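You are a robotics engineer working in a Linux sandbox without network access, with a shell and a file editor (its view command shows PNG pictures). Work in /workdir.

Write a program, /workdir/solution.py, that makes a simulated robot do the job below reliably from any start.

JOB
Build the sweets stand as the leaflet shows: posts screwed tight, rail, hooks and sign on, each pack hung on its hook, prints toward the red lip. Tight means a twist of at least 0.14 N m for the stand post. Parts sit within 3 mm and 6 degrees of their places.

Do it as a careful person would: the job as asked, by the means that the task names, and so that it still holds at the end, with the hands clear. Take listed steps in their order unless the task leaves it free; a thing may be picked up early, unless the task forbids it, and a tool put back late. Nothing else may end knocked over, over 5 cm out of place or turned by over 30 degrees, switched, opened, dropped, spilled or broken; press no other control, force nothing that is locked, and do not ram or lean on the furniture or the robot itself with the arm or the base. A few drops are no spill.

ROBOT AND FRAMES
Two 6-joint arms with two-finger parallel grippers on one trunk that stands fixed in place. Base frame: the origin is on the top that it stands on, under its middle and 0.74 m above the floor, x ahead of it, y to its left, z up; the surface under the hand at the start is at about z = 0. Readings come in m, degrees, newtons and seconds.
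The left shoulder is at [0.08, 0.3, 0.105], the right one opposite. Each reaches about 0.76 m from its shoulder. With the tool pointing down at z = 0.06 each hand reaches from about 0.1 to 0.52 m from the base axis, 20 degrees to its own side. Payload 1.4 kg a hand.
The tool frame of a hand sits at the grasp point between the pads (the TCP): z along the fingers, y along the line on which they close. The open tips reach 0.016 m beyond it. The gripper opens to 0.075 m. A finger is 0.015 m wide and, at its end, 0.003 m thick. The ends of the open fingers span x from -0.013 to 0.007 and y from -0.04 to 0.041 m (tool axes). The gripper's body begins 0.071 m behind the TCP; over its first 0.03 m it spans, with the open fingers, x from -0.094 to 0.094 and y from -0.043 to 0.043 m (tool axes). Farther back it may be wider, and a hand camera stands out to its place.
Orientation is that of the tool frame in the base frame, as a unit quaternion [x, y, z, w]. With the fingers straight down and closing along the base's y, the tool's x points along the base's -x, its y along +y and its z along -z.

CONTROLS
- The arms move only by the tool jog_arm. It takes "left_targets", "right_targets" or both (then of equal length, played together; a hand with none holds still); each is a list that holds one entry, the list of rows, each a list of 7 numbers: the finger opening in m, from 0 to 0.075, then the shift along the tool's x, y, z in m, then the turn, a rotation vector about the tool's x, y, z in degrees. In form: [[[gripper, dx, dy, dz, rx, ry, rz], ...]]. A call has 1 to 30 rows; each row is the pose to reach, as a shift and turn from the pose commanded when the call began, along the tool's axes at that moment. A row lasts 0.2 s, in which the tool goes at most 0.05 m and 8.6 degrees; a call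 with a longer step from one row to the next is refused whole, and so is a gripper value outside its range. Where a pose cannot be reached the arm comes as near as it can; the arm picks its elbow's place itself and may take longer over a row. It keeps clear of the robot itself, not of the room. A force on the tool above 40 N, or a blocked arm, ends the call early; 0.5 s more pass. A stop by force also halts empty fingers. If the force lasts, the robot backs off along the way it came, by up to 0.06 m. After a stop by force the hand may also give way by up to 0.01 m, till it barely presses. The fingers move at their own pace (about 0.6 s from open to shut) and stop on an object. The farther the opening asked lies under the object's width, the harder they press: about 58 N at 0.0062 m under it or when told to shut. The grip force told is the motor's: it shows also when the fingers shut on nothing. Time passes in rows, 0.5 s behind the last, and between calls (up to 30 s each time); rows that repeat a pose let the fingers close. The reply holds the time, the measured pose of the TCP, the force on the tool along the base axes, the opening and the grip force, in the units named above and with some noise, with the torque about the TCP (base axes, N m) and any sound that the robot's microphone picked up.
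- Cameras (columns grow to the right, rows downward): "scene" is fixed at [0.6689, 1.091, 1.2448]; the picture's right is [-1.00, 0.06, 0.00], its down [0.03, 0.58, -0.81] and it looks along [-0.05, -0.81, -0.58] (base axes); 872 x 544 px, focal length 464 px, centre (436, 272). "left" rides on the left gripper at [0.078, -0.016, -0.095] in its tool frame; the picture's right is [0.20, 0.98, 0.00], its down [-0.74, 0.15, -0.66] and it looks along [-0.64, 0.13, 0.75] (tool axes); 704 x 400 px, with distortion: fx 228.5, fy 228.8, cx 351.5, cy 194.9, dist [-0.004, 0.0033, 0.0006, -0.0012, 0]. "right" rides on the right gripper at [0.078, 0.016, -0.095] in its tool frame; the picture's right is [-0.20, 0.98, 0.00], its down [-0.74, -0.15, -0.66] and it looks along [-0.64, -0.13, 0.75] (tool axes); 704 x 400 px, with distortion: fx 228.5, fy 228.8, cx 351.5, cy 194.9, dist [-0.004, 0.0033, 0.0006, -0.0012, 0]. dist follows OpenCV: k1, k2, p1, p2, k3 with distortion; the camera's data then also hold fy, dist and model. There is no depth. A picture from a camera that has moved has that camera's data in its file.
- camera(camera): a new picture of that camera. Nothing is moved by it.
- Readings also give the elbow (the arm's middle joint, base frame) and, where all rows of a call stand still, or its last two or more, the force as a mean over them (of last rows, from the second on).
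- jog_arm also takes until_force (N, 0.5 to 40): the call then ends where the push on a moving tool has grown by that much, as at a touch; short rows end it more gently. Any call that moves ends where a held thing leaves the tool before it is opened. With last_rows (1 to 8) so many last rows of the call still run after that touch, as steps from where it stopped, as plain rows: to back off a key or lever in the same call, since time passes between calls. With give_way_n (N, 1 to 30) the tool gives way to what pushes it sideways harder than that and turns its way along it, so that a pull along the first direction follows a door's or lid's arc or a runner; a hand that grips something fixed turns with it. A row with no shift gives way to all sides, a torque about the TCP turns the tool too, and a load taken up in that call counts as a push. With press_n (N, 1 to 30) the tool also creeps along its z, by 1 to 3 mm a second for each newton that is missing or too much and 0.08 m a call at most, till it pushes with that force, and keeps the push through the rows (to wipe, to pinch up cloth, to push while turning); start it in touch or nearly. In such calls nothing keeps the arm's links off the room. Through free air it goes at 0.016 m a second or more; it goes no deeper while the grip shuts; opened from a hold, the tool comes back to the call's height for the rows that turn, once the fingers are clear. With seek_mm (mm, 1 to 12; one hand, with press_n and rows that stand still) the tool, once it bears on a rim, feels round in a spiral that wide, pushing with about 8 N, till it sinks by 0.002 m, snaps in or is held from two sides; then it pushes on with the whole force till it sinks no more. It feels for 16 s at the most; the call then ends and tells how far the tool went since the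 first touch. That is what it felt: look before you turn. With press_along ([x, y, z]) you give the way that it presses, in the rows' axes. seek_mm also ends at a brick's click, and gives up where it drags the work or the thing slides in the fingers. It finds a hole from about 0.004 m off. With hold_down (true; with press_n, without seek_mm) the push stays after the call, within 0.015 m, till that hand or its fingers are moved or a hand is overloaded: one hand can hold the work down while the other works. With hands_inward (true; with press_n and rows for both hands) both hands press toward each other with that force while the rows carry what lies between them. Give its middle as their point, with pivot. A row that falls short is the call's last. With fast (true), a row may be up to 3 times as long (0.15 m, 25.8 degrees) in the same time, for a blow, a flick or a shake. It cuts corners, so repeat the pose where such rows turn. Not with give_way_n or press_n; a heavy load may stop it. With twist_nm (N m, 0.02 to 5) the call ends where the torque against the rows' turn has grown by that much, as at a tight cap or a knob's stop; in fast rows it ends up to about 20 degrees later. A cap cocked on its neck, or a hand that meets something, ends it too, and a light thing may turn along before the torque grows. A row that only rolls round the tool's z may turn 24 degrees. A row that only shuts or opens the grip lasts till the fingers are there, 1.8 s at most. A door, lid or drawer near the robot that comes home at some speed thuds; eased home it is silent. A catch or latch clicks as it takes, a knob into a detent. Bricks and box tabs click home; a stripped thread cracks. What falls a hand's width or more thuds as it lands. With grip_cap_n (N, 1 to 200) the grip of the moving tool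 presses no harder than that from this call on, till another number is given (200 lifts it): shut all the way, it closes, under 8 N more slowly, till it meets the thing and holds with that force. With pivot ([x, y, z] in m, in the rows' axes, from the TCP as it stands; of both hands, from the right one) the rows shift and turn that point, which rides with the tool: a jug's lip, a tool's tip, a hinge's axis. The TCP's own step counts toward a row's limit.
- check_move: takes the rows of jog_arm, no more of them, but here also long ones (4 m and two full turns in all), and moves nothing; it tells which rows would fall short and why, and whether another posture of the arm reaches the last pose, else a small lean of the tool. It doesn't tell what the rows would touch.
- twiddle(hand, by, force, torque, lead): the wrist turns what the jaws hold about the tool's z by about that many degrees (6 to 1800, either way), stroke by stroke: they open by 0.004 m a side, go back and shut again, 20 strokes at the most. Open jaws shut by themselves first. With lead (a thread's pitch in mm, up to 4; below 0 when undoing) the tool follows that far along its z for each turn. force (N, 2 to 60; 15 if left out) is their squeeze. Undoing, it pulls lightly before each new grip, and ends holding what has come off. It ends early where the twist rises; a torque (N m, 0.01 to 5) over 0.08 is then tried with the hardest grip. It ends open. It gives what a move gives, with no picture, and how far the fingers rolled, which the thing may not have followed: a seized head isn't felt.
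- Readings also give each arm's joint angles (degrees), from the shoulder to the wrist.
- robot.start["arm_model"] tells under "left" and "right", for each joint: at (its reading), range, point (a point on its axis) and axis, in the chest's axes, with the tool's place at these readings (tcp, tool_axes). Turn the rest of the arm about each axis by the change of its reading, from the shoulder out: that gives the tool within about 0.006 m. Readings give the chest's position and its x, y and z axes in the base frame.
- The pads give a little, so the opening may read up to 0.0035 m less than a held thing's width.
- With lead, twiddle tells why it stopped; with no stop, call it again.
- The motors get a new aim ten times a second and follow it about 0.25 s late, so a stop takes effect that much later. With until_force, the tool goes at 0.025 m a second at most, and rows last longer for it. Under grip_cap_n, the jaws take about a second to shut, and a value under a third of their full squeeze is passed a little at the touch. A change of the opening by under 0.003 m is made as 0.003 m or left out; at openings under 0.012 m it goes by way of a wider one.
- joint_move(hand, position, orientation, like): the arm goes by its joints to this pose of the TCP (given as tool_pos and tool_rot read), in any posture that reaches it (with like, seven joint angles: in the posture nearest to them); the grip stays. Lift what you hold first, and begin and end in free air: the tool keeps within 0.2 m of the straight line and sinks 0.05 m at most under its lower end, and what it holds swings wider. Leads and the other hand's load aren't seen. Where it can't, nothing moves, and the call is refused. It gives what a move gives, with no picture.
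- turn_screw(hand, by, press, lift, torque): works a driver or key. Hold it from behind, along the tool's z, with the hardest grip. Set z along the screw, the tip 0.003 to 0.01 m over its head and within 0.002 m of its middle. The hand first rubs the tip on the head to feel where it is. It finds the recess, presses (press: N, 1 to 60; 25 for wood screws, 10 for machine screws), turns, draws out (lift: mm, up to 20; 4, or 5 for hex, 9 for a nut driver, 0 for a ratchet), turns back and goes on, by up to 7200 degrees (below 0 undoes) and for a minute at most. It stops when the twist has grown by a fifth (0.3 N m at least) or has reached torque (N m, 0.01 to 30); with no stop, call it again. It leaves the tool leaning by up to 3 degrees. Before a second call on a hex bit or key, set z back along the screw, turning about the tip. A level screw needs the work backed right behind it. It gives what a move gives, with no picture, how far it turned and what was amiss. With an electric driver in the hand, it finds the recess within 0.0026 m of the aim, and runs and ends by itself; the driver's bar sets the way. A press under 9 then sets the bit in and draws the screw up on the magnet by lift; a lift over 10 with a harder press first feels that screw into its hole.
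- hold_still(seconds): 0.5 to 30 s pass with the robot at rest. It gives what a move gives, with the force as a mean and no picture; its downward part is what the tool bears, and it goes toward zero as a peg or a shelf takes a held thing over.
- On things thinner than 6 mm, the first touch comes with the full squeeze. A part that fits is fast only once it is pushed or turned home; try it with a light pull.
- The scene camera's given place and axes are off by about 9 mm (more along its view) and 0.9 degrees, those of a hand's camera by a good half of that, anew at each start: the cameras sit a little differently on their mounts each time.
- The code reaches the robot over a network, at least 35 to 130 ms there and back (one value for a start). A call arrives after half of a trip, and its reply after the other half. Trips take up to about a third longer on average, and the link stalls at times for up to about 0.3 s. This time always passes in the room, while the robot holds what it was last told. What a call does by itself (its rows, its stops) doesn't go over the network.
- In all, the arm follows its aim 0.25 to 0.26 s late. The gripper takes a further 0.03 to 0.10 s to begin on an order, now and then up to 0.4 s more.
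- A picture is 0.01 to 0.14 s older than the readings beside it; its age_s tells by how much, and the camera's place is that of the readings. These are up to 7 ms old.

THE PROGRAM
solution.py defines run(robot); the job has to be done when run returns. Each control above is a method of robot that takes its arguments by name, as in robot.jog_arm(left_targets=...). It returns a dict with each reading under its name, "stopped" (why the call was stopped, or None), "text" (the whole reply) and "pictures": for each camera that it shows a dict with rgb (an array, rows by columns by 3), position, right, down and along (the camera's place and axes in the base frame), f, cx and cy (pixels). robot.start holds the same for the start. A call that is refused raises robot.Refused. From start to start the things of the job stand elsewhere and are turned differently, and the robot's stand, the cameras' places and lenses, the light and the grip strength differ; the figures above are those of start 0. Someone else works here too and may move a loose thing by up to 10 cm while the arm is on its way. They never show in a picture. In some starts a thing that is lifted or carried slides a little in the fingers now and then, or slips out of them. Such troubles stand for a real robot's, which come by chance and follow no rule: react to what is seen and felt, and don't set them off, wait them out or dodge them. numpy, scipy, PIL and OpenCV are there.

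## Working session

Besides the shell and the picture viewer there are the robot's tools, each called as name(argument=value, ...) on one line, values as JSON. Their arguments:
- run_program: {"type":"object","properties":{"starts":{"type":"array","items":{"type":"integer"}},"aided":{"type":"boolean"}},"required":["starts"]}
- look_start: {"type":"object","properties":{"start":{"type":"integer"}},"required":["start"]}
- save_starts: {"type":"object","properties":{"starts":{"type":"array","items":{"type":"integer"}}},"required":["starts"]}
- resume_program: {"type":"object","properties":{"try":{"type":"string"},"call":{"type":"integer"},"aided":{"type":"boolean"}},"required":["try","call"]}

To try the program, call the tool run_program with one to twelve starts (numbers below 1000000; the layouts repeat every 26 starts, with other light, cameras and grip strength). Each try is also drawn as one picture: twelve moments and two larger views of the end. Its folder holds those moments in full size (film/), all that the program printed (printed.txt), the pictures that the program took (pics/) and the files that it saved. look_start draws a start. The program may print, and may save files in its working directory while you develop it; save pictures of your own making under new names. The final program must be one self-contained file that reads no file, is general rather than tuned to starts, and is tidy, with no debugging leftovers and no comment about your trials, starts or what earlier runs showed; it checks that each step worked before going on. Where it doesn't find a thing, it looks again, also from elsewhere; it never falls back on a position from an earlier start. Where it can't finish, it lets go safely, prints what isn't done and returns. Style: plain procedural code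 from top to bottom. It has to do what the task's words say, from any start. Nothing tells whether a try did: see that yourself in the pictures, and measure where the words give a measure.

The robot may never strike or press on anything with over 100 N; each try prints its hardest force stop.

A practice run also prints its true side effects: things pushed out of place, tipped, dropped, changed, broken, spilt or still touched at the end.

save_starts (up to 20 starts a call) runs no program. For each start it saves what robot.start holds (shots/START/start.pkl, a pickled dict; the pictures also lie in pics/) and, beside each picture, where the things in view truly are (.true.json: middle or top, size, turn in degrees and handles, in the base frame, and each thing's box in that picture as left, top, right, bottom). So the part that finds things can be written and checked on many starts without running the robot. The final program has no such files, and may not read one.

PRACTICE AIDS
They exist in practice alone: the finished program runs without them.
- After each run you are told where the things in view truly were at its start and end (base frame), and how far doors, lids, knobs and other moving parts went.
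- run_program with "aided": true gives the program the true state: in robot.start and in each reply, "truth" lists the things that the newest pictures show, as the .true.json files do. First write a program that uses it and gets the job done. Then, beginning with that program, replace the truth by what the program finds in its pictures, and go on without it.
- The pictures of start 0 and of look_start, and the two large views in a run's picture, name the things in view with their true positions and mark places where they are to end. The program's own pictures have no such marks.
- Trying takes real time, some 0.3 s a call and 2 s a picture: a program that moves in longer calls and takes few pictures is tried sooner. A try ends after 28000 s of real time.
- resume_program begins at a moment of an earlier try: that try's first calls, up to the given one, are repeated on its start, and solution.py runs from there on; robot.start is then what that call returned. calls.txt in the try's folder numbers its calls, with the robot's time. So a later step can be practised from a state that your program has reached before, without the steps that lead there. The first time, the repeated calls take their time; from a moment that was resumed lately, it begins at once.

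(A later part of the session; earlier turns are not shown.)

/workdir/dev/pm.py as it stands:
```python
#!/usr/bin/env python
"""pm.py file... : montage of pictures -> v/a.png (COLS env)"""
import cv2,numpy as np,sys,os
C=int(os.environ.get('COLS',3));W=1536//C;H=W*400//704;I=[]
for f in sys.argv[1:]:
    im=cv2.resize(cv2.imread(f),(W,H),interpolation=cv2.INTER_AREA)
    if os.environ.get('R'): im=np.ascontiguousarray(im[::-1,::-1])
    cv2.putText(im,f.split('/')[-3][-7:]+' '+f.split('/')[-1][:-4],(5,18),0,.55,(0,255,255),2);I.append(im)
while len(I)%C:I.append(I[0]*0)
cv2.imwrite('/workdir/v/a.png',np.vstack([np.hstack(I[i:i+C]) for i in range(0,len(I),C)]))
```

View /workdir/v/a.png

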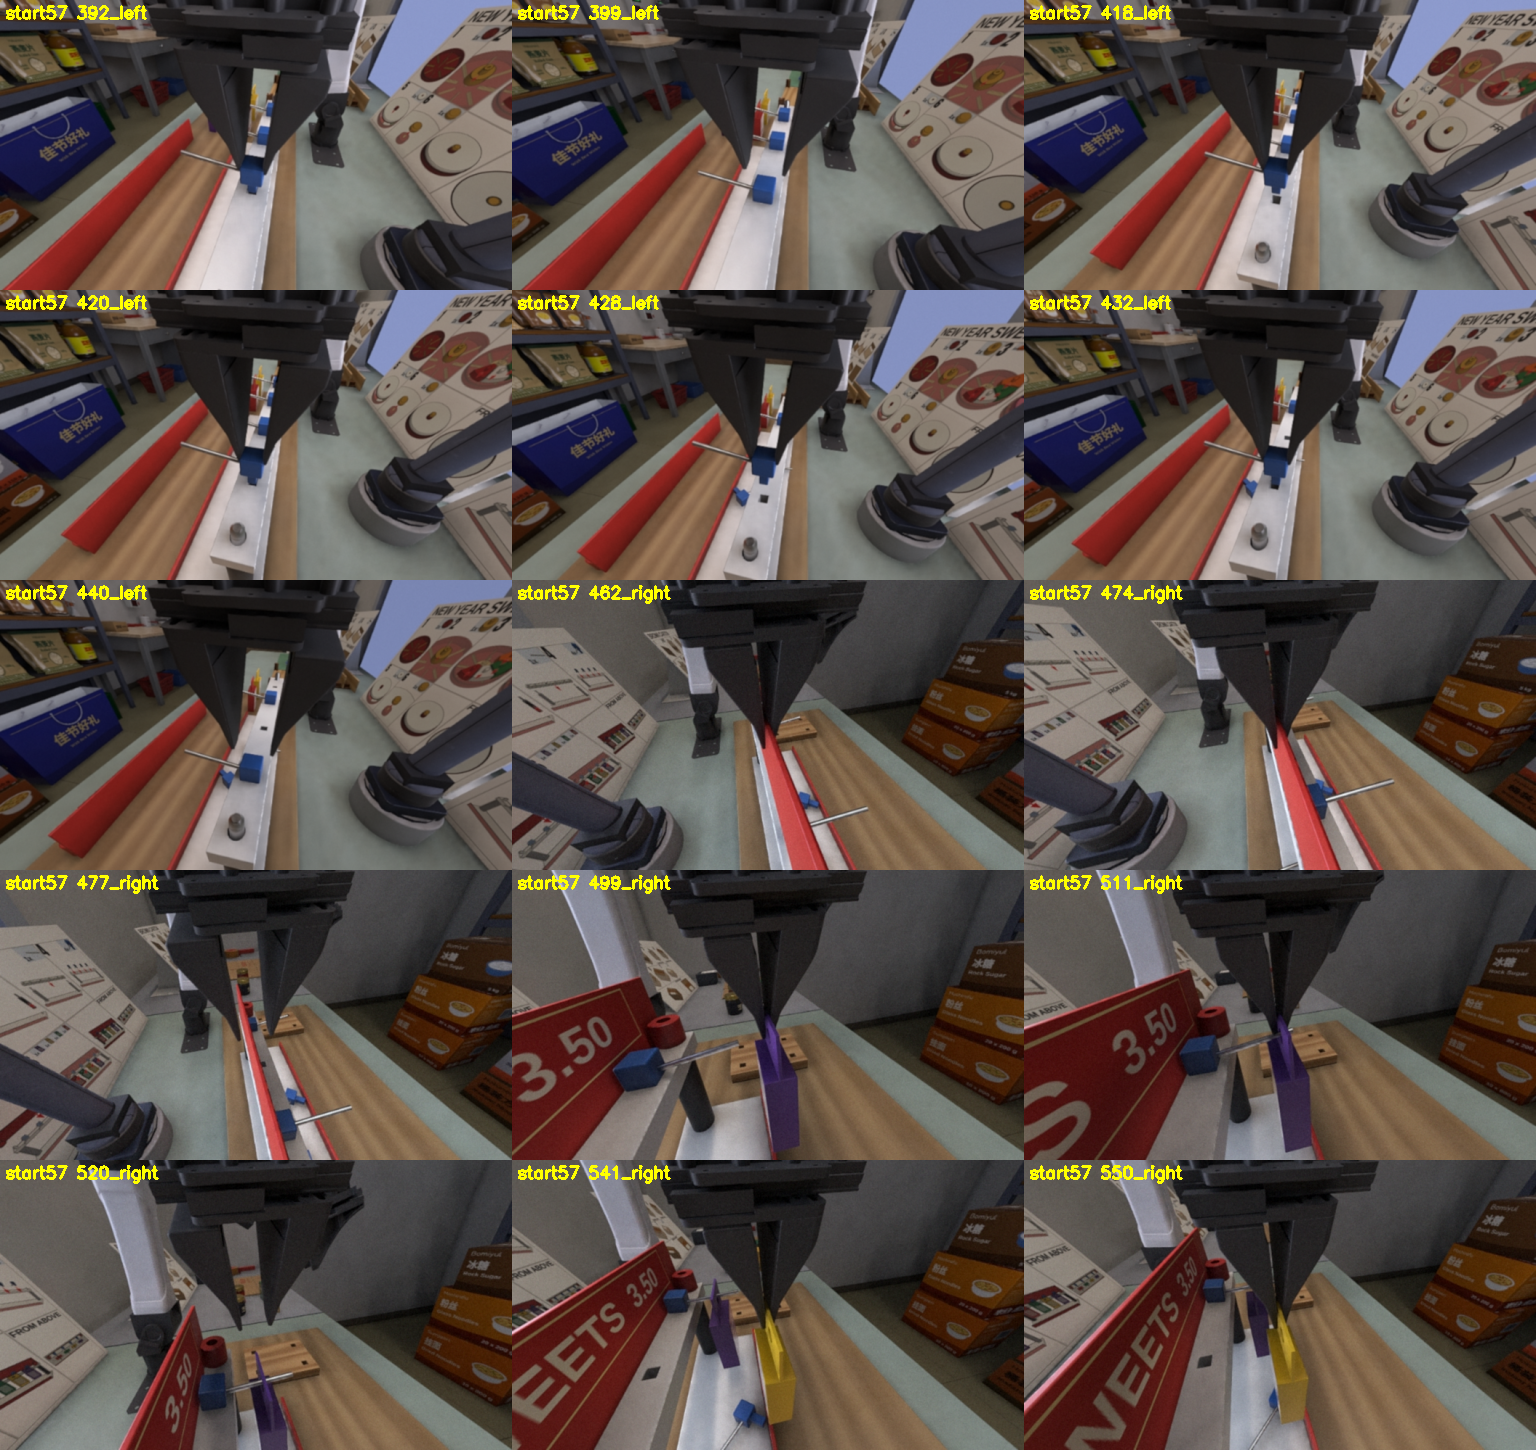

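```bash
cd /workdir; python - <<'E'
import glob,os
pics=sorted(os.path.basename(f) for f in glob.glob('runs/052_start57/pics/*.png'))[3:]
calls=[l.split() for l in open('runs/052_start57/calls.txt')]
i=0
for c in calls:
    tag=''
    if c[3]=='camera': tag=pics[i]; i+=1
    if 325<=int(c[0])<=395: print(' '.join(c),tag)
E
cat dev/src/90_dev.py; cat dev/r.sh
```

```text
325 576.1 s camera 370_left.png
326 577.4 s jog_arm 
327 578.4 s jog_arm 
328 579.4 s jog_arm 
329 579.5 s camera 374_left.png
330 580.8 s jog_arm 
331 581.8 s jog_arm 
332 582.8 s jog_arm 
333 583.8 s jog_arm 
334 583.9 s camera 379_left.png
335 585.4 s jog_arm 
336 586.6 s jog_arm 
337 603.8 s jog_arm 
338 604.6 s joint_move 
339 606.3 s jog_arm 
340 607.1 s joint_move 
341 607.9 s joint_move 
342 608.0 s camera 388_left.png
343 609.3 s jog_arm 
344 609.4 s camera 390_left.png
345 610.6 s jog_arm 
346 610.7 s camera 392_left.png
347 612.2 s jog_arm 
348 613.4 s jog_arm 
349 614.6 s jog_arm 
350 615.8 s jog_arm 
351 617.0 s jog_arm 
352 618.4 s jog_arm 
353 618.5 s camera 399_left.png
354 620.2 s jog_arm 
355 622.2 s jog_arm 
356 624.8 s jog_arm 
357 626.6 s jog_arm 
358 626.7 s camera 404_left.png
359 627.9 s jog_arm 
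360 628.0 s camera 406_left.png
361 629.1 s jog_arm 
362 629.2 s camera 408_left.png
363 630.4 s jog_arm 
364 631.4 s jog_arm 
365 632.6 s jog_arm 
366 634.2 s jog_arm 
367 634.3 s camera 413_left.png
368 637.5 s jog_arm 
369 639.8 s jog_arm 
370 640.8 s jog_arm 
371 640.9 s camera 418_left.png
372 642.2 s jog_arm 
373 642.3 s camera 420_left.png
374 643.8 s jog_arm 
375 645.0 s jog_arm 
376 662.2 s jog_arm 
377 663.1 s joint_move 
378 664.7 s jog_arm 
379 665.5 s joint_move 
380 666.3 s joint_move 
381 666.4 s camera 428_left.png
382 667.8 s jog_arm 
383 667.9 s camera 430_left.png
384 669.1 s jog_arm 
385 669.2 s camera 432_left.png
386 670.7 s jog_arm 
387 671.7 s jog_arm 
388 673.0 s jog_arm 
389 674.1 s jog_arm 
390 675.4 s jog_arm 
391 676.8 s jog_arm 
392 676.9 s camera 440_left.png
393 679.2 s jog_arm 
394 682.8 s jog_arm 
395 683.9 s jog_arm 
# DEV{
DEV = SimpleNamespace(n=0, robot=None, calls=0, moves=[], last=None, verbose=False)


def dev_overlay(view, s=2):
    im = cv2.resize(np.clip(view.rgb, 0, 255).astype(np.uint8)[:, :, ::-1], None, fx=s, fy=s, interpolation=cv2.INTER_CUBIC)
    for f in {**view.failed, **view.fits}.values():
        if f is None:
            continue
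        for p, g, b in zip(f.line.pixels, f.good, f.line.border):
            cv2.circle(im, tuple(np.round(((p + .5) * s - .5) * 16).astype(int)), int(8 + 3 * s),
                       ((0, 255, 0) if b else (255, 255, 0)) if g else ((255, 0, 255) if b else (0, 128, 255)), -1, cv2.LINE_AA, 4)
    return np.ascontiguousarray(im[::-1, ::-1])


def dev_view(view):
    DEV.n += 1
    if DEV.robot is None:
        return
    cv2.imwrite(f"o{DEV.n:03d}.jpg", dev_overlay(view), [cv2.IMWRITE_JPEG_QUALITY, 88])
    short = lambda n: n[:2] + n[-1] if n[-1] != "k" else n[:3]
    dlog(f"o{DEV.n}", view.hand[0], *["%s%s:%.2f/%d" % ("*" * (n in view.searched), short(n), f.support, f.surprise) for n, f in view.fits.items()],
         "|", *["%s:%.2f/%d" % (short(n), f.support, f.surprise) for n, f in view.failed.items() if f])


def dev_state(hand, wanted, picture):
    picture = dict(picture, rgb=cv2.imencode(".png", picture["rgb"])[1])
    pickle.dump((DEV.calls, hand, list(wanted), value, parent, cov.astype(np.float64), arms, picture, DEV.last.get("truth")), open(f"s{DEV.n + 1:03d}.pkl", "wb"))


def dlog(*a):
    if DEV.robot is not None:
        with open("log.txt", "a") as f:
            print(f"[{DEV.calls}]", *a, file=f)


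def mmdeg(v):
    v = as_nudge(v) if np.ndim(v) == 2 else v
    return "(" + " ".join("%.1f" % x for x in np.r_[v[:3] / MM, v[3:] / DEG]) + ")"


def dev_save(tag):
    dlog("CHECKPOINT", tag)
    pickle.dump(DEV.moves, open("moves.pkl", "wb"))
    pickle.dump((DEV.calls, DEV.n, value, parent, cov, arms, facing, bench), open(f"cp_{tag.replace(' ', '')}.pkl", "wb"))


def dev_load(blob):
    DEV.calls, DEV.n, v, p, c, a, *more = pickle.loads(blob)
    facing.update(more[0] if more else {name: 2 for name in KIND})
    value.update(v), parent.update(p), arms.update(a)
    cov[:] = c
    if more: vars(bench).update(vars(more[1]))
    else:
        bench.border = ConvexHull([(.157, .225), (.157, -.292), (.26, -.394), (.365, -.394), (.412, -.2), (.412, .135), (.39, .295), (.24, .295)]).equations
        bench.seats = [(HOOK_SEAT, shift(x, y, .026)) for x in (.25, .3) for y in (.211, .266)]
    for arm in arms.values():
        old = getattr(arm, "grasp", None)
        arm.grasp = next((g for g in FITTING[KIND[arm.holds]] if old is None or np.allclose(g.pose, old.pose)), old) if arm.holds else old


def dev_truth(robot, hand, *names):
    if not names:
        return [(t["name"][:9], t["centre"], t["yaw"], t.get("tilt")) for t in DEV.last.get("truth", []) if np.linalg.norm(np.subtract(t["centre"], pose(hand)[:3, 3])) < 0.075]
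    return [(t["name"][:9], t["centre"], t["yaw"], t.get("tilt")) for t in robot.camera(camera=hand).get("truth", []) if any(n in t["name"] for n in names) and "leaf" not in t["name"]]


class DevRobot:
    def __init__(self, robot):
        self.robot, self.start, self.Refused = robot, robot.start, robot.Refused
        DEV.robot = self

    def __getattr__(self, name):
        def call(**k):
            try:
                r = getattr(self.robot, name)(**k)
            finally:
                DEV.calls += 1
            DEV.last = r
            opts = {a: b for a, b in k.items() if "targets" not in a and a not in ("position", "orientation", "like", "camera", "hand")}
            extra = [line[:200] for line in r["text"].splitlines() if not line.startswith(("time:", "left_", "right_", "chest", "head pan")) and "joints allow" not in line]
            if name != "camera" and (opts or extra):
                dlog(name, opts, extra)
            return r
        return call
# DEV}
#!/bin/bash
# r.sh run tag 'statements' : build a resume program; prints the call number
cd /workdir/dev
cat > er.py <<E
def run(robot):
    dev_load(open('/workdir/runs/$1/cp_$2.pkl','rb').read());robot=DevRobot(robot)
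    $3
E
./build.py $4 er.py
python -c "import pickle;print('call',pickle.load(open('/workdir/runs/$1/cp_$2.pkl','rb'))[0])"
```

```bash
cd /workdir; cat > solution.py <<'E'
def run(robot):
    s = robot.start
    print([l[:400] for l in s["text"].splitlines() if not l.startswith(("right_", "chest"))])
    for cam in ("left", "scene"):
        r = robot.camera(camera=cam)
        print(cam, [(t["name"][:12], t["centre"], t["yaw"], t.get("tilt")) for t in r.get("truth", []) if "hook" in t["name"] and "block" not in t["name"]])
E
```

```text
(no output)
```

resume_program(try="052_start57", call=375, aided=true)

```text
start 57: the program ran to its end; ended at 645 s after 2 calls; force stops 0; side effects: stand hook is still touched; picture: runs/053_start57/film.png
truly, at the start (base frame, m): hook rail middle [0.325, -0.034, 0.016], turned 89.0 degrees; header sign middle [0.4, -0.034, 0.037], turned 91.0 degrees; display hook middle [0.362, 0.211, 0.028], turned 90.0 degrees; haw flakes pack middle [0.27, -0.279, 0.056], turned 94.0 degrees; display hook middle [0.362, 0.266, 0.028], turned 90.0 degrees; mint drops pack middle [0.355, -0.369, 0.056], turned 87.0 degrees; display hook middle [0.277, 0.211, 0.028], turned 90.0 degrees; ginger candy pack middle [0.27, -0.369, 0.056], turned 92.0 degrees; display hook middle [0.277, 0.266, 0.028], turned 90.0 degrees; plum candy pack middle [0.355, -0.279, 0.056], turned 85.0 degrees; stand post middle [0.17, -0.279, 0.072], turned 89.0 degrees; stand post middle [0.17, 0.211, 0.072], turned 90.0 degrees; hook block middle [0.293, 0.239, 0.017], turned 90.0 degrees; spice box middle [0.355, 0.517, 0.035], turned 87.0 degrees; sesame paste jar middle [0.235, 0.52, 0.033], turned 94.0 degrees; sweets stand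 board middle [0.285, -0.034, 0.004], turned 90.0 degrees
truly, at the end (base frame, m): hook rail middle [0.198, -0.036, 0.122], turned 90.0 degrees; header sign middle [0.399, -0.035, 0.037], turned 91.0 degrees; display hook middle [0.224, 0.083, 0.147], turned 89.0 degrees; haw flakes pack middle [0.27, -0.28, 0.056], turned 94.0 degrees; display hook middle [0.225, 0.003, 0.132], turned 90.0 degrees; mint drops pack middle [0.355, -0.37, 0.056], turned 87.0 degrees; display hook middle [0.225, -0.075, 0.132], turned 91.0 degrees; ginger candy pack middle [0.27, -0.37, 0.056], turned 92.0 degrees; display hook middle [0.225, -0.153, 0.132], turned 90.0 degrees; plum candy pack middle [0.355, -0.28, 0.056], turned 85.0 degrees; stand post middle [0.198, -0.2, 0.082], turned 81.0 degrees; stand post middle [0.198, 0.13, 0.082], turned 91.0 degrees; stand foot middle [0.224, -0.035, 0.019], turned 90.0 degrees; sweets stand board middle [0.285, -0.035, 0.004], turned 90.0 degrees; hook block middle [0.292, 0.238, 0.017], turned 90.0 degrees; sweets stand leaflet middle [-0.166, 0.185, 0.145], turned 94.0 degrees
['time: 645.0', 'left_tool_pos: [0.2004, 0.0823, 0.1786]', 'left_tool_rot: [0.711, 0.697, -0.053, 0.079]', 'left_force: [0.3, -1.6, 3.3]', 'left_wrist_torque: [0.07, 0.04, 0.03]', 'left_width: 0.0168', 'left_finger_force: 50.0', 'left_joint angles: [59.8, -2.9, 0.0, 94.3, 78.4, 86.3, -31.0]', 'left_elbow: [0.063, 0.2939, 0.3691]', "left joints allow a turn about the tool's z of: [90.0, -160.0]"]
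left [('hook rail', [0.198, -0.036, 0.122], 90.0, 0), ('display hook', [0.224, 0.083, 0.147], 89.0, 0), ('display hook', [0.225, 0.003, 0.132], 90.0, 0), ('display hook', [0.225, -0.075, 0.132], 91.0, 0), ('display hook', [0.225, -0.153, 0.132], 90.0, 0)]
scene [('hook rail', [0.198, -0.036, 0.122], 90.0, 0), ('display hook', [0.224, 0.083, 0.147], 89.0, 0), ('display hook', [0.225, 0.003, 0.132], 90.0, 0), ('display hook', [0.225, -0.075, 0.132], 91.0, 0), ('display hook', [0.225, -0.153, 0.132], 90.0, 0)]
```

resume_program(try="052_start57", call=376, aided=true)

```text
start 57: the program ran to its end; ended at 662 s after 2 calls; force stops 0; side effects: stand hook is still touched; picture: runs/054_start57/film.png
truly, at the start (base frame, m): hook rail middle [0.325, -0.034, 0.016], turned 89.0 degrees; header sign middle [0.4, -0.034, 0.037], turned 91.0 degrees; display hook middle [0.362, 0.211, 0.028], turned 90.0 degrees; haw flakes pack middle [0.27, -0.279, 0.056], turned 94.0 degrees; display hook middle [0.362, 0.266, 0.028], turned 90.0 degrees; mint drops pack middle [0.355, -0.369, 0.056], turned 87.0 degrees; display hook middle [0.277, 0.211, 0.028], turned 90.0 degrees; ginger candy pack middle [0.27, -0.369, 0.056], turned 92.0 degrees; display hook middle [0.277, 0.266, 0.028], turned 90.0 degrees; plum candy pack middle [0.355, -0.279, 0.056], turned 85.0 degrees; stand post middle [0.17, -0.279, 0.072], turned 89.0 degrees; stand post middle [0.17, 0.211, 0.072], turned 90.0 degrees; hook block middle [0.293, 0.239, 0.017], turned 90.0 degrees; spice box middle [0.355, 0.517, 0.035], turned 87.0 degrees; sesame paste jar middle [0.235, 0.52, 0.033], turned 94.0 degrees; sweets stand board middle [0.285, -0.034, 0.004], turned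 90.0 degrees
truly, at the end (base frame, m): hook rail middle [0.198, -0.034, 0.122], turned 90.0 degrees; header sign middle [0.399, -0.035, 0.037], turned 91.0 degrees; display hook middle [0.224, 0.084, 0.147], turned 90.0 degrees; haw flakes pack middle [0.27, -0.28, 0.056], turned 94.0 degrees; display hook middle [0.236, -0.012, 0.027], turned 173.0 degrees; mint drops pack middle [0.355, -0.37, 0.056], turned 87.0 degrees; display hook middle [0.225, -0.075, 0.132], turned 88.0 degrees; ginger candy pack middle [0.27, -0.37, 0.056], turned 92.0 degrees; display hook middle [0.204, -0.063, 0.027], turned -28.0 degrees; plum candy pack middle [0.355, -0.28, 0.056], turned 85.0 degrees; stand post middle [0.197, -0.2, 0.082], turned 79.0 degrees; stand post middle [0.198, 0.13, 0.082], turned 91.0 degrees; stand foot middle [0.224, -0.035, 0.019], turned 90.0 degrees; sweets stand board middle [0.285, -0.035, 0.004], turned 90.0 degrees; hook block middle [0.292, 0.237, 0.017], turned 90.0 degrees; sweets stand leaflet middle [-0.166, 0.185, 0.145], turned 94.0 degrees
['time: 662.2', 'left_tool_pos: [0.2011, 0.0859, 0.1766]', 'left_tool_rot: [0.708, 0.693, -0.079, 0.113]', 'left_force: [-3.3, 0.4, 6.9]', 'left_mean force: [-0.43, 0.07, 10.19]', 'left_wrist_torque: [-0.05, 0.07, 0.03]', 'left_width: 0.0168', 'left_finger_force: 50.2', 'left_joint angles: [58.0, -7.7, 0.0, 99.3, 73.8, 84.0, -32.4]', 'left_elbow: [0.0521, 0.313, 0.3669]', "left joints allow a turn about the tool's z of: [80.0, -160.0]", 'the left tool went since the first touch: [0.0003, 0.0024, -0.0015]', 'heard: thud']
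left [('hook rail', [0.198, -0.034, 0.122], 90.0, 0), ('display hook', [0.224, 0.084, 0.147], 90.0, 2), ('display hook', [0.236, -0.012, 0.027], 172.0, 90), ('display hook', [0.225, -0.075, 0.132], 88.0, 0), ('display hook', [0.204, -0.063, 0.027], -28.0, 90)]
scene [('hook rail', [0.198, -0.034, 0.122], 90.0, 0), ('display hook', [0.224, 0.084, 0.147], 90.0, 2), ('display hook', [0.236, -0.012, 0.027], 173.0, 90), ('display hook', [0.225, -0.075, 0.132], 88.0, 0), ('display hook', [0.204, -0.063, 0.027], -28.0, 90)]
```

```bash
cd /workdir; cp dev/final_v1.py solution.py; grep -c seek_mm runs/049_*/log.txt runs/050_*/log.txt runs/040_*/log.txt | tr '\n' ' '; echo; grep -h seek_mm runs/049_*/log.txt runs/050_*/log.txt runs/040_*/log.txt | sed 's/.press_along[^}]*}//' | cut -c1-200; sed -n '/^def line_up/,/^def let_go/p' dev/src/70_handling.py; sed -n '/^def fit_hook/,/^def hang_pack/p' dev/src/80_job.py
```

```text
runs/049_start29/log.txt:1 runs/049_start30/log.txt:0 runs/049_start31/log.txt:0 runs/049_start32/log.txt:1 runs/049_start33/log.txt:0 runs/049_start34/log.txt:0 runs/049_start35/log.txt:1 runs/049_start36/log.txt:0 runs/049_start37/log.txt:2 runs/049_start38/log.txt:0 runs/049_start39/log.txt:0 runs/049_start40/log.txt:0 runs/050_start41/log.txt:1 runs/050_start42/log.txt:0 runs/050_start43/log.txt:0 runs/050_start44/log.txt:0 runs/050_start45/log.txt:2 runs/050_start46/log.txt:0 runs/050_start47/log.txt:0 runs/050_start48/log.txt:0 runs/040_start17/log.txt:0 runs/040_start18/log.txt:0 runs/040_start19/log.txt:1 runs/040_start20/log.txt:1 runs/040_start21/log.txt:0 runs/040_start22/log.txt:1 runs/040_start23/log.txt:1 runs/040_start24/log.txt:1 runs/040_start25/log.txt:0 runs/040_start26/log.txt:0 runs/040_start27/log.txt:1 runs/040_start28/log.txt:1 
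[273] jog_arm {'press_n': 8, 'seek_mm': 5,  ['the left tool went since the first touch: [0.0009, 0.0002, -0.0005]']
[347] jog_arm {'press_n': 8, 'seek_mm': 5,  ['the left tool went since the first touch: [0.0006, 0.0008, -0.0001]']
[325] jog_arm {'press_n': 8, 'seek_mm': 5,  ['the left tool went since the first touch: [0.0021, -0.0018, -0.0157]', 'stopped in row 4 (left hand): it sank and bears again, or is held from two sides; 
[266] jog_arm {'press_n': 8, 'seek_mm': 5,  ['the left tool went since the first touch: [0.0, 0.0004, -0.0003]']
[331] jog_arm {'press_n': 8, 'seek_mm': 5,  ['the left tool went since the first touch: [0.0026, -0.0011, -0.015]', 'stopped in row 4 (left hand): it sank and bears again, or is held from two sides; t
[279] jog_arm {'press_n': 8, 'seek_mm': 5,  ['the left tool went since the first touch: [0.0012, 0.0, -0.0003]']
[53] jog_arm {'press_n': 8, 'seek_mm': 5,  ['the left tool went since the first touch: [-0.0008, 0.0022, -0.0082]', 'stopped in row 4 (left hand): it sank and bears again, or is held from two sides; t
[388] jog_arm {'press_n': 8, 'seek_mm': 5,  ['the left tool went since the first touch: [0.0015, 0.0013, -0.0003]']
[354] jog_arm {'press_n': 8, 'seek_mm': 5,  stopped in row 4 (left hand): it sank and bears again, or is held from two sides; the commanded pose is now the measured one {'time': 583.4, 'the left tool 
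[273] jog_arm {'press_n': 8, 'seek_mm': 5,  None {'time': 530.5, 'the left tool went since the first touch': [0.0002, 0.0003, -0.0002]}
[366] jog_arm {'press_n': 8, 'seek_mm': 5,  None {'time': 626.3, 'the left tool went since the first touch': [0.0011, -0.0006, -0.0004]}
[353] jog_arm {'press_n': 8, 'seek_mm': 5,  None {'time': 600.7, 'the left tool went since the first touch': [0.0012, -0.0012, 0.0], 'head pan, tilt': [1.8, 49.1]}
[272] jog_arm {'press_n': 8, 'seek_mm': 5,  None {'time': 517.3, 'the left tool went since the first touch': [-0.0004, 0.0002, -0.0008]}
[306] jog_arm {'press_n': 8, 'seek_mm': 5,  None {'time': 556.3, 'the left tool went since the first touch': [0.001, 0.0005, -0.0005]}
[284] jog_arm {'press_n': 8, 'seek_mm': 5,  stopped in row 4 (left hand): it sank and bears again, or is held from two sides; the commanded pose is now the measured one {'time': 501.7, 'the left tool 
def line_up(robot, hand, place, points, within, along=2):
    """Brings the held part to a place until a picture shows its points in line with it."""
    name = arms[hand].holds

    def miss():
        off = np.abs(offsets(name, place, points))
        dlog("off", (offsets(name, place, points) / MM).round(1).tolist(), mmdeg(inverse(place) @ relative(name, "foot")[0]))  # DEV
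        return max(off[:, along].max() / (2.5 * MM), np.linalg.norm(np.delete(off, along, 1), axis=1).max() / within)

    for allowed in (1, 1, 1.25, 1.5, 2):
        for _ in range(5):
            glide(robot, hand, tool_for(name, place))
            check_grip(hand)
            if miss() < allowed:
                break
        watch_stand(robot, hand)
        if miss() < 1.2 * allowed:
            return
    raise Trouble(f"the {name} does not get in line with its place")


def ease_in(robot, hand, place, distances, points, way=(0, 0, 1)):
    """Moves the held part toward a place step by step, and tells how far out (mm, along the way) it has stayed."""
    name, lagged = arms[hand].holds, False
    for distance in distances:
        glide(robot, hand, tool_for(name, shift(*np.multiply(way, distance * MM)) @ place), pace=0.004, free=False)
        check_grip(hand)
        out = offsets(name, place, points) @ way / MM
        dlog("ease", distance, (offsets(name, place, points) / MM).round(1).tolist(), arms[hand].force)  # DEV
        if out.mean() > distance + (3 if lagged else 5):
            break
        lagged = out.mean() > distance + 1.5
    return out.mean()


def seek(robot, hand):
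    """Feels round for the hole under the held part, and pushes the part in."""
    send(robot, hand, [arms[hand].aim] * 4, press_n=8, seek_mm=5, press_along=(-pose(hand)[2, :3]).tolist())
    dlog("seek", [v for k, v in DEV.last.items() if "went" in k])  # DEV
    regain_aim(robot, hand)
    check_grip(hand)


def let_go(robot, hand, onto="foot"):
def fit_hook(robot, y):
    place, peg = shift(y=y * MM) @ ON_RAIL, [(0, 0, -PEG)]
    name = part_at("hook", place)
    if name:
        hand = reach_over(robot, name, 20 * MM)[0]
    else:
        name, hand, _ = fetch(robot, "hook", [place], 30 * MM)
        line_up(robot, hand, shift(z=(PEG + 4) * MM) @ place, peg, 0.8 * MM)
        if ease_in(robot, hand, place, (13, 10, 6, 1.5), peg) > 6:
            seek(robot, hand)
            if offsets(name, place, peg)[0, 2] > 6 * MM:
                raise Trouble(f"the {name} did not go into its hole")
            glide(robot, hand, shift(z=2 * MM) @ pose(hand), free=False)
        let_go(robot, hand)
        rise(robot, hand, 20 * MM)
    for _ in range(4):
        off = seen_at(robot, hand, name, place, spread((0.4, 0.4, 3), (0.3, 0.5, 6)))
        if off[2] < 2.5 * MM and abs(off[5]) < 2.5 * DEG:
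            return insist(name, "foot", place, np.diag(spread((5, 5, 0.2), 50) ** 2))
        value[name] = place
        hand, grasp = reach_over(robot, name, 20 * MM)
        settle(robot, hand, shift(z=9 * MM) @ pose(name) @ grasp)
        settle(robot, hand, shift(z=1 * MM) @ pose(name) @ grasp)
        set_grip(robot, hand, 0, grip_cap_n=20)
        set_grip(robot, hand, arms[hand].grasp.opening)
        rise(robot, hand, 20 * MM)
    raise Trouble(f"the {name} does not sit straight")


def hang_pack(robot, kind, y):
```

```bash
cd /workdir; awk '/CHECKPOINT step6/,/CHECKPOINT step8/' runs/050_start41/log.txt | cut -c1-260; cat dev/rp.py; cat dev/sub.py
```

```text
[318] CHECKPOINT step6
[318] FETCH hook 2 left (-0.0 3.2 28.2 118.7 118.7 -16.7) pitch 16
[323] o71 l fot:0.93/1 sin:1.00/1 pur:0.85/0 po2:0.64/0 ho2:0.90/1 ho4:1.00/1 |
[325] o72 l fot:0.97/4 sin:1.00/0 pur:0.89/2 po2:0.82/0 ho2:0.94/0 ho4:1.00/0 |
[327] o73 l fot:0.95/2 sin:1.00/0 pur:0.87/1 po2:0.86/0 ho2:0.94/0 ho4:0.96/0 |
[332] grasp off (-0.3 -0.3 0.6 0.1 -0.1 0.3)
[333] jog_arm {'grip_cap_n': 200} []
[333] width 0.017
[335] o74 l fot:0.95/1 sin:0.95/0 po2:0.73/0 ho2:0.98/0 ho4:1.00/0 |
[335] inhand hook 2 (4.8 0.1 27.3 -119.6 -117.5 16.6) [('display h', [0.363, 0.265, 0.058], 90.0, 0)]
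[339] label purple pack -0.43 1.00 0 16.7
[339] o75 l fot:0.99/1 ral:0.96/0 sin:0.94/0 pur:1.00/0 ho1:1.00/0 ho2:0.94/0 ho3:0.87/0 |
[339] inhand hook 2 (4.8 0.1 27.2 -119.5 -117.5 16.8) [('display h', [0.224, 0.005, 0.164], 89.0, 0)]
[340] off [[-0.5, -0.3, 0.5]] (-0.4 -0.3 0.5 0.2 0.2 -0.1)
[341] label purple pack -0.43 1.00 0 17.7
[341] o76 l fot:0.99/6 ral:0.62/3 sin:1.00/2 pur:1.00/6 ho1:1.00/0 ho2:0.94/0 ho3:1.00/1 |
[341] inhand hook 2 (4.8 0.1 27.2 -119.4 -117.4 17.0) [('display h', [0.225, 0.004, 0.152], 89.0, 0)]
[341] off [[0.4, -0.1, 0.6]] (0.4 -0.2 0.6 0.3 0.0 0.0)
[342] ease 13 [[0.4, -0.1, 13.5]] [ 2.3 -5.3  2.6]
[343] ease 10 [[0.5, -0.2, 10.0]] [ 1.9 -2.   2.3]
[344] ease 6 [[0.3, -0.2, 5.6]] [ 1.8 -2.1  2. ]
[345] ease 1.5 [[0.5, -0.2, 1.5]] [ 1.3 -3.2  1.8]
[348] o77 l fot:1.00/3 ral:0.94/0 sin:1.00/1 pur:1.00/0 yel:0.79/1 red:0.92/1 ho1:1.00/0 ho2:1.00/4 ho3:1.00/0 |
[348] SEEN hook 2 (0.6 0.1 0.2 -0.0 0.3 0.8) +- (0.3 0.4 0.6 0.3 0.4 0.6)
[348] CHECKPOINT step7
[348] FETCH hook 4 left (-0.0 3.2 28.2 118.7 118.7 -16.7) pitch 16
[353] o78 l fot:0.91/1 sin:0.94/3 pur:1.00/0 po2:0.78/0 ho4:0.90/0 |
[355] o79 l fot:0.97/3 sin:1.00/1 pur:1.00/0 po2:0.73/1 ho4:0.88/0 |
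[357] o80 l fot:0.93/2 sin:1.00/0 pur:1.00/0 po2:0.82/1 ho4:1.00/0 |
[360] grasp off (-0.7 0.6 -0.1 -0.1 -0.0 0.2)
[361] jog_arm {'grip_cap_n': 200} []
[361] width 0.0167
[363] o81 l fot:0.94/0 sin:0.91/1 po1:1.00/0 po2:0.88/0 ho4:0.83/3 |
[363] inhand hook 4 (4.9 -0.2 27.7 -120.1 -117.1 16.2) [('display h', [0.363, 0.21, 0.057], 91.0, 1)]
[367] o82 l fot:0.98/1 ral:0.96/2 sin:0.88/2 red:0.92/0 po2:1.00/0 ho1:1.00/0 ho2:1.00/1 ho3:0.94/0 ho4:0.97/0 | yel:0.35/0
[367] inhand hook 4 (4.8 -0.3 27.7 -120.0 -117.0 16.2) [('display h', [0.223, 0.082, 0.162], 89.0, 0)]
[368] off [[0.8, 0.2, 0.6]] (0.8 0.2 0.6 -0.1 -0.2 0.0)
[369] off [[-1.0, 0.4, -3.3]] (-0.9 0.2 -3.3 0.6 0.4 -0.0)
[370] off [[0.2, 0.0, -0.6]] (0.2 0.0 -0.6 -0.0 0.1 -0.1)
[371] o83 l fot:0.99/3 sin:0.88/3 red:0.92/0 po2:1.00/0 ho1:0.94/0 ho2:1.00/0 ho3:1.00/0 ho4:0.97/0 | ral:0.52/3 yel:0.52/0
[371] inhand hook 4 (4.8 -0.3 27.7 -119.9 -116.9 16.3) [('display h', [0.225, 0.082, 0.15], 89.0, 0)]
[371] off [[0.7, 0.2, -0.4]] (0.8 0.2 -0.4 0.1 0.1 0.0)
[372] ease 13 [[0.9, -1.3, 15.8]] [ 1.3 -0.9  1.7]
[373] ease 10 [[0.1, 0.1, 12.0]] [ 2.2 -1.9  2.1]
[374] ease 6 [[0.3, -0.8, 8.7]] [ 1.8 -1.5  1.1]
[375] ease 1.5 [[0.7, -0.6, 4.1]] [ 0.5 -2.   0.6]
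[378] o84 l fot:1.00/2 ral:0.99/4 sin:0.97/3 yel:0.56/0 red:0.83/1 po2:1.00/0 ho1:1.00/0 ho2:0.96/0 ho3:0.96/0 ho4:1.00/0 |
[378] SEEN hook 4 (0.2 0.0 0.4 0.0 0.2 -0.2) +- (0.2 0.4 0.5 0.3 0.4 0.6)
[378] CHECKPOINT step8
"""offline helpers"""
import sol, pickle, json, glob, cv2, numpy as np
from sol import *
np.set_printoptions(linewidth=200, suppress=True, precision=2)
def pic(run, call, hand):
    f=f'/workdir/runs/{run}/pics/{call:03d}_{hand}'
    p=json.load(open(f+'.json')); p['rgb']=cv2.imread(f+'.png')[:,:,::-1]; return p
def cp(run, tag):
    value.clear(); parent.clear(); dev_load(open(f'/workdir/runs/{run}/cp_{tag}.pkl','rb').read())
def state(run, n):
    """belief just before overlay n was studied -> view, wanted"""
    value.clear(); parent.clear()
    call,hand,wanted,v,p,c,a,picture,truth=pickle.load(open(f'/workdir/runs/{run}/s{n:03d}.pkl','rb'))
    value.update(v); parent.update(p); arms.update(a); cov[:]=c
    picture['rgb']=cv2.imdecode(picture['rgb'],1); facing.update({name:0 for name in KIND})
    view=make_view(hand,picture); view.truth=truth; view.call=call
    return view,[name for name in loose_parts() if name in wanted or name not in value]
def show(*views, half=None):
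    I=[dev_overlay(v) for v in views]
    if len(I)>1:
        I=[cv2.resize(i,(704,400),interpolation=cv2.INTER_AREA) for i in I]
        if len(I)%2:I.append(I[0]*0)
        I=[np.vstack([np.hstack(I[i:i+2]) for i in range(0,len(I),2)])]
    cv2.imwrite('/workdir/v/a.png',I[0])
def sub(f,a,b,n=1):
    f='/workdir/dev/src/'+f
    s=open(f).read(); assert s.count(a)>=1,(f,a); open(f,'w').write(s.replace(a,b) if n==0 else s.replace(a,b,n))
def between(f,a,b,new):
    f='/workdir/dev/src/'+f
    s=open(f).read(); i=s.index(a); j=s.index(b,i+1) if b else len(s)
    open(f,'w').write(s[:i]+new+s[j:])
```

```bash
cd /workdir; for f in runs/049_start{29,32,35,37}/log.txt runs/050_start{41,45}/log.txt; do echo "== $f"; grep -v "label\| o[0-9]* [lr] " $f | grep -B5 -A9 "seek_mm" | grep -v "seek_mm" | cut -c1-170; done
```

```text
== runs/049_start29/log.txt
[269] off [[0.1, 0.2, 1.3]] (0.1 0.2 1.3 0.1 0.0 0.1)
[270] inhand hook 2 (5.6 0.1 26.5 -114.1 -112.3 25.9) [('display h', [0.225, -0.152, 0.151], 89.0, 1)]
[270] off [[0.2, 0.7, 0.5]] (0.2 0.6 0.5 0.3 -0.0 0.2)
[271] ease 13 [[0.9, -1.7, 15.9]] [ 2.6 -5.7  2.2]
[272] ease 10 [[0.7, -0.2, 16.4]] [-0.2 -0.4  0.8]
[273] seek [[0.0009, 0.0002, -0.0005]]
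[278] SEEN hook 2 (0.3 0.0 1.0 -0.0 0.2 -1.3) +- (0.3 0.4 0.5 0.3 0.4 0.8)
[278] CHECKPOINT step5
[278] FETCH hook 1 left (-0.0 5.9 27.4 112.8 112.8 -26.1) pitch 26
[291] grasp off (-0.5 -0.6 -0.2 -0.0 -0.1 0.5)
[292] jog_arm {'grip_cap_n': 200} []
[292] width 0.017
[294] inhand hook 1 (7.0 0.1 28.1 -113.2 -112.5 25.9) [('display h', [0.277, 0.21, 0.059], 91.0, 1)]
[299] inhand hook 1 (7.0 0.1 28.0 -113.2 -112.5 25.7) [('hook rail', [0.198, -0.036, 0.122], 90.0, 0), ('display h', [0.223, -0.074, 0.163], 90.0, 0)]
== runs/049_start32/log.txt
[343] inhand hook 3 (7.6 -0.2 28.1 -113.9 -111.0 25.3) [('hook rail', [0.198, -0.034, 0.122], 90.0, 0), ('display h', [0.224, -0.074, 0.15], 89.0, 0)]
[343] off [[-0.4, 0.6, -1.0]] (-0.4 0.5 -1.0 0.1 -0.0 -0.0)
[344] ease 13 [[0.5, -0.4, 14.2]] [ 1.3 -2.3  3.2]
[345] ease 10 [[0.1, -0.1, 11.6]] [ 2.1 -2.4  1.3]
[346] ease 6 [[0.9, -0.2, 9.5]] [ 0.3 -1.2  1.4]
[347] seek [[0.0006, 0.0008, -0.0001]]
[352] SEEN hook 3 (0.1 0.0 0.3 0.1 0.0 -0.5) +- (0.3 0.4 0.4 0.3 0.4 0.7)
[352] CHECKPOINT step6
[352] FETCH hook 2 left (-0.0 3.2 28.2 118.7 118.7 -16.7) pitch 16
[363] grasp off (0.3 0.3 0.4 0.4 -0.2 -0.0)
[364] jog_arm {'grip_cap_n': 200} []
[364] width 0.0171
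[366] inhand hook 2 (4.5 -0.1 27.8 -119.7 -117.3 16.5) [('display h', [0.362, 0.266, 0.059], 92.0, 0)]
[370] inhand hook 2 (4.6 -0.0 27.7 -119.6 -117.4 16.3) [('display h', [0.223, 0.004, 0.164], 89.0, 1)]
== runs/049_start35/log.txt
[321] off [[-0.5, 0.1, -0.1]] (-0.5 0.1 -0.1 0.1 -0.1 -0.1)
[322] inhand hook 2 (5.0 -0.1 28.1 -119.0 -117.4 16.8) [('hook rail', [0.198, -0.035, 0.122], 90.0, 0), ('display h', [0.225, 0.004, 0.151], 89.0, 1)]
[322] off [[-0.2, 0.5, -0.1]] (-0.2 0.4 -0.1 0.3 -0.1 -0.1)
[323] ease 13 [[-0.1, 1.1, 15.1]] [ 1.3 -3.4  4.1]
[324] ease 10 [[-1.2, 0.4, 15.0]] [0.3 0.4 5.5]
[325] seek [[0.0021, -0.0018, -0.0157]]
[330] SEEN hook 2 (0.4 0.1 0.2 0.0 0.2 0.6) +- (0.3 0.4 0.6 0.3 0.4 0.6)
[330] CHECKPOINT step7
[330] FETCH hook 4 left (-0.0 1.5 28.5 122.0 122.0 -10.7) pitch 10
[341] grasp off (0.3 0.3 -0.2 0.1 -0.1 -0.0)
[342] jog_arm {'grip_cap_n': 200} []
[342] width 0.0168
[344] inhand hook 4 (3.4 0.0 28.5 -122.5 -121.3 10.6) [('display h', [0.364, 0.209, 0.058], 90.0, 0)]
[348] inhand hook 4 (3.5 0.0 28.5 -122.5 -121.2 10.6) [('display h', [0.224, 0.084, 0.161], 90.0, 0)]
== runs/049_start37/log.txt
[262] off [[-0.0, -0.3, -0.5]] (-0.0 -0.3 -0.5 -0.1 0.0 0.2)
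[263] inhand hook 2 (5.8 -0.4 28.0 -115.7 -113.0 22.2) [('display h', [0.225, -0.152, 0.149], 89.0, 0)]
[263] off [[-0.1, 0.4, -1.2]] (-0.1 0.3 -1.2 0.2 0.0 0.1)
[264] ease 13 [[-0.5, 0.0, 14.8]] [ 1.9 -4.9  2.6]
[265] ease 10 [[0.0, -0.3, 13.8]] [ 1.2 -3.5  1.9]
[266] seek [[0.0, 0.0004, -0.0003]]
[271] SEEN hook 2 (0.3 0.0 0.4 -0.0 -0.0 -0.1) +- (0.3 0.4 0.5 0.3 0.4 0.7)
[271] CHECKPOINT step5
[271] FETCH hook 3 left (-0.0 3.2 28.2 118.7 118.7 -16.7) pitch 16
[284] grasp off (-0.0 0.0 -0.3 -0.0 -0.1 0.1)
[285] jog_arm {'grip_cap_n': 200} []
[285] width 0.0166
[287] SLID hook 3 (np.float64(0.8649421377480428), np.float64(0.9117647058823529)) 0.9385059769949379 0.9558823529411765 (0.1 -0.4 -0.3 -0.3 0.3 1.1)
[287] inhand hook 3 (4.6 -0.0 28.2 -119.9 -117.6 16.2) [('display h', [0.361, 0.265, 0.058], 90.0, 0)]
--
[327] off [[0.7, -0.2, -0.6]] (0.7 -0.2 -0.6 -0.1 -0.1 -0.1)
[328] inhand hook 1 (7.3 0.2 26.4 -113.2 -112.3 26.8) [('hook rail', [0.198, -0.036, 0.122], 90.0, 0), ('display h', [0.225, 0.004, 0.151], 90.0, 0)]
[328] off [[0.7, -0.0, -0.4]] (0.7 -0.0 -0.4 -0.0 -0.1 -0.1)
[329] ease 13 [[-1.7, -0.1, 14.8]] [ 2.1 -1.7  2.7]
[330] ease 10 [[-0.5, -0.1, 14.4]] [ 0.4 -0.8  4.8]
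[331] seek [[0.0026, -0.0011, -0.015]]
[336] SEEN hook 1 (0.0 -0.1 0.6 0.0 -0.0 -0.9) +- (0.3 0.4 0.4 0.3 0.4 0.7)
[336] CHECKPOINT step7
[336] FETCH hook 4 left (-0.0 1.5 28.5 122.0 122.0 -10.7) pitch 10
[347] grasp off (-0.1 -0.4 -0.7 -0.2 -0.0 -0.1)
[348] jog_arm {'grip_cap_n': 200} []
[348] width 0.0166
[350] inhand hook 4 (3.7 -0.1 29.5 -122.4 -121.6 10.4) [('display h', [0.361, 0.21, 0.059], 90.0, 0)]
[354] inhand hook 4 (3.7 -0.1 29.5 -122.3 -121.7 10.2) [('display h', [0.226, 0.082, 0.164], 89.0, 1)]
== runs/050_start41/log.txt
[275] off [[0.3, 0.6, -0.1]] (0.3 0.5 -0.1 0.1 0.1 -0.0)
[276] inhand hook 1 (6.4 -0.0 26.6 -113.9 -111.1 26.1) [('display h', [0.224, -0.152, 0.15], 89.0, 0)]
[276] off [[-0.3, 0.3, -0.0]] (-0.3 0.3 -0.0 0.2 0.0 -0.1)
[277] ease 13 [[-0.7, 0.2, 15.8]] [ 1.5 -4.   4.5]
[278] ease 10 [[0.2, 0.3, 16.1]] [ 1.8 -3.8  3.2]
[279] seek [[0.0012, 0.0, -0.0003]]
[284] SEEN hook 1 (1.0 0.2 0.5 -0.1 0.3 -0.3) +- (0.3 0.4 0.4 0.3 0.4 0.8)
[284] CHECKPOINT step5
[284] FETCH hook 3 left (-0.0 5.9 27.4 112.8 112.8 -26.1) pitch 26
[299] grasp off (-0.2 -0.6 -0.1 0.0 0.1 0.3)
[300] jog_arm {'grip_cap_n': 200} []
[300] width 0.0173
[302] inhand hook 3 (6.2 0.1 26.6 -114.0 -111.7 25.4) [('display h', [0.276, 0.213, 0.058], 93.0, 0), ('hook bloc', [0.292, 0.238, 0.017], 90.0, 0)]
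[306] inhand hook 3 (6.2 0.1 26.4 -113.9 -111.7 25.5) [('hook rail', [0.198, -0.035, 0.122], 90.0, 0), ('display h', [0.223, -0.071, 0.162], 89.0, 0)]
== runs/050_start45/log.txt
[49] off [[-0.0, 0.5, -1.2]] (0.4 0.2 -1.2 0.1 0.1 0.0)
[50] inhand post 1 (1.1 0.5 87.9 155.6 89.7 0.2) [('stand pos', [0.198, 0.131, 0.096], 95.0, 0)]
[50] off [[0.5, 0.4, -1.2]] (0.5 -0.2 -1.2 0.0 0.1 0.0)
[51] ease 9 [[1.0, -2.6, 11.2]] [0.  1.8 1.8]
[52] ease 6 [[1.7, -2.4, 11.3]] [ 2.  -2.   6.1]
[53] seek [[-0.0008, 0.0022, -0.0082]]
[56] jog_arm {'grip_cap_n': 200} []
[61] jog_arm {'press_n': 12, 'hold_down': True} []
[63] stroke 14 28 False (-0.0 0.0 3.7 -0.0 -0.0 0.0)
[64] jog_arm {'grip_cap_n': 200} []
[65] jog_arm {'twist_nm': 0.2} []
[68] stroke 27 28 False (-0.0 0.0 2.9 -0.0 -0.0 0.0)
[69] jog_arm {'grip_cap_n': 200} []
[70] jog_arm {'twist_nm': 0.2} []
--
[384] off [[-0.2, -0.5, -0.2]] (-0.2 -0.5 -0.2 0.1 0.2 -0.0)
[385] inhand hook 4 (3.2 0.1 28.8 -122.6 -121.2 10.6) [('display h', [0.225, 0.083, 0.151], 89.0, 0)]
[385] off [[0.2, 0.2, -0.3]] (0.3 0.2 -0.3 0.1 0.3 0.0)
[386] ease 13 [[-0.7, -1.5, 15.1]] [ 1.8 -1.4  2. ]
[387] ease 10 [[0.0, -1.2, 14.5]] [ 0.8 -1.8  3.6]
[388] seek [[0.0015, 0.0013, -0.0003]]
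[391] TROUBLE the hook 4 did not go into its hole [('hook rail', [0.198, -0.034, 0.122], 90.0, 0), ('header si', [0.4, -0.035, 0.037], 91.0, 0), ('display h', [0.226, 0.0
[391] CHECKPOINT trouble391
[395] inhand hook 4 (3.2 0.1 28.7 -122.5 -121.1 10.7) [('display h', [0.228, 0.082, 0.175], 89.0, 4)]
[398] inhand hook 4 (3.3 0.1 28.7 -122.6 -121.2 10.6) [('display h', [0.225, 0.084, 0.163], 90.0, 0)]
[399] off [[-1.2, 0.9, 0.1]] (-1.2 1.0 0.1 -0.3 0.0 -0.1)
[400] off [[-1.2, 1.3, -1.9]] (-1.2 1.1 -1.9 0.5 0.1 0.2)
[401] off [[-0.8, -0.1, -0.2]] (-0.7 -0.1 -0.2 -0.0 0.2 0.0)
[402] inhand hook 4 (3.3 0.1 28.7 -122.6 -121.1 10.6) [('display h', [0.224, 0.082, 0.151], 89.0, 0)]
```

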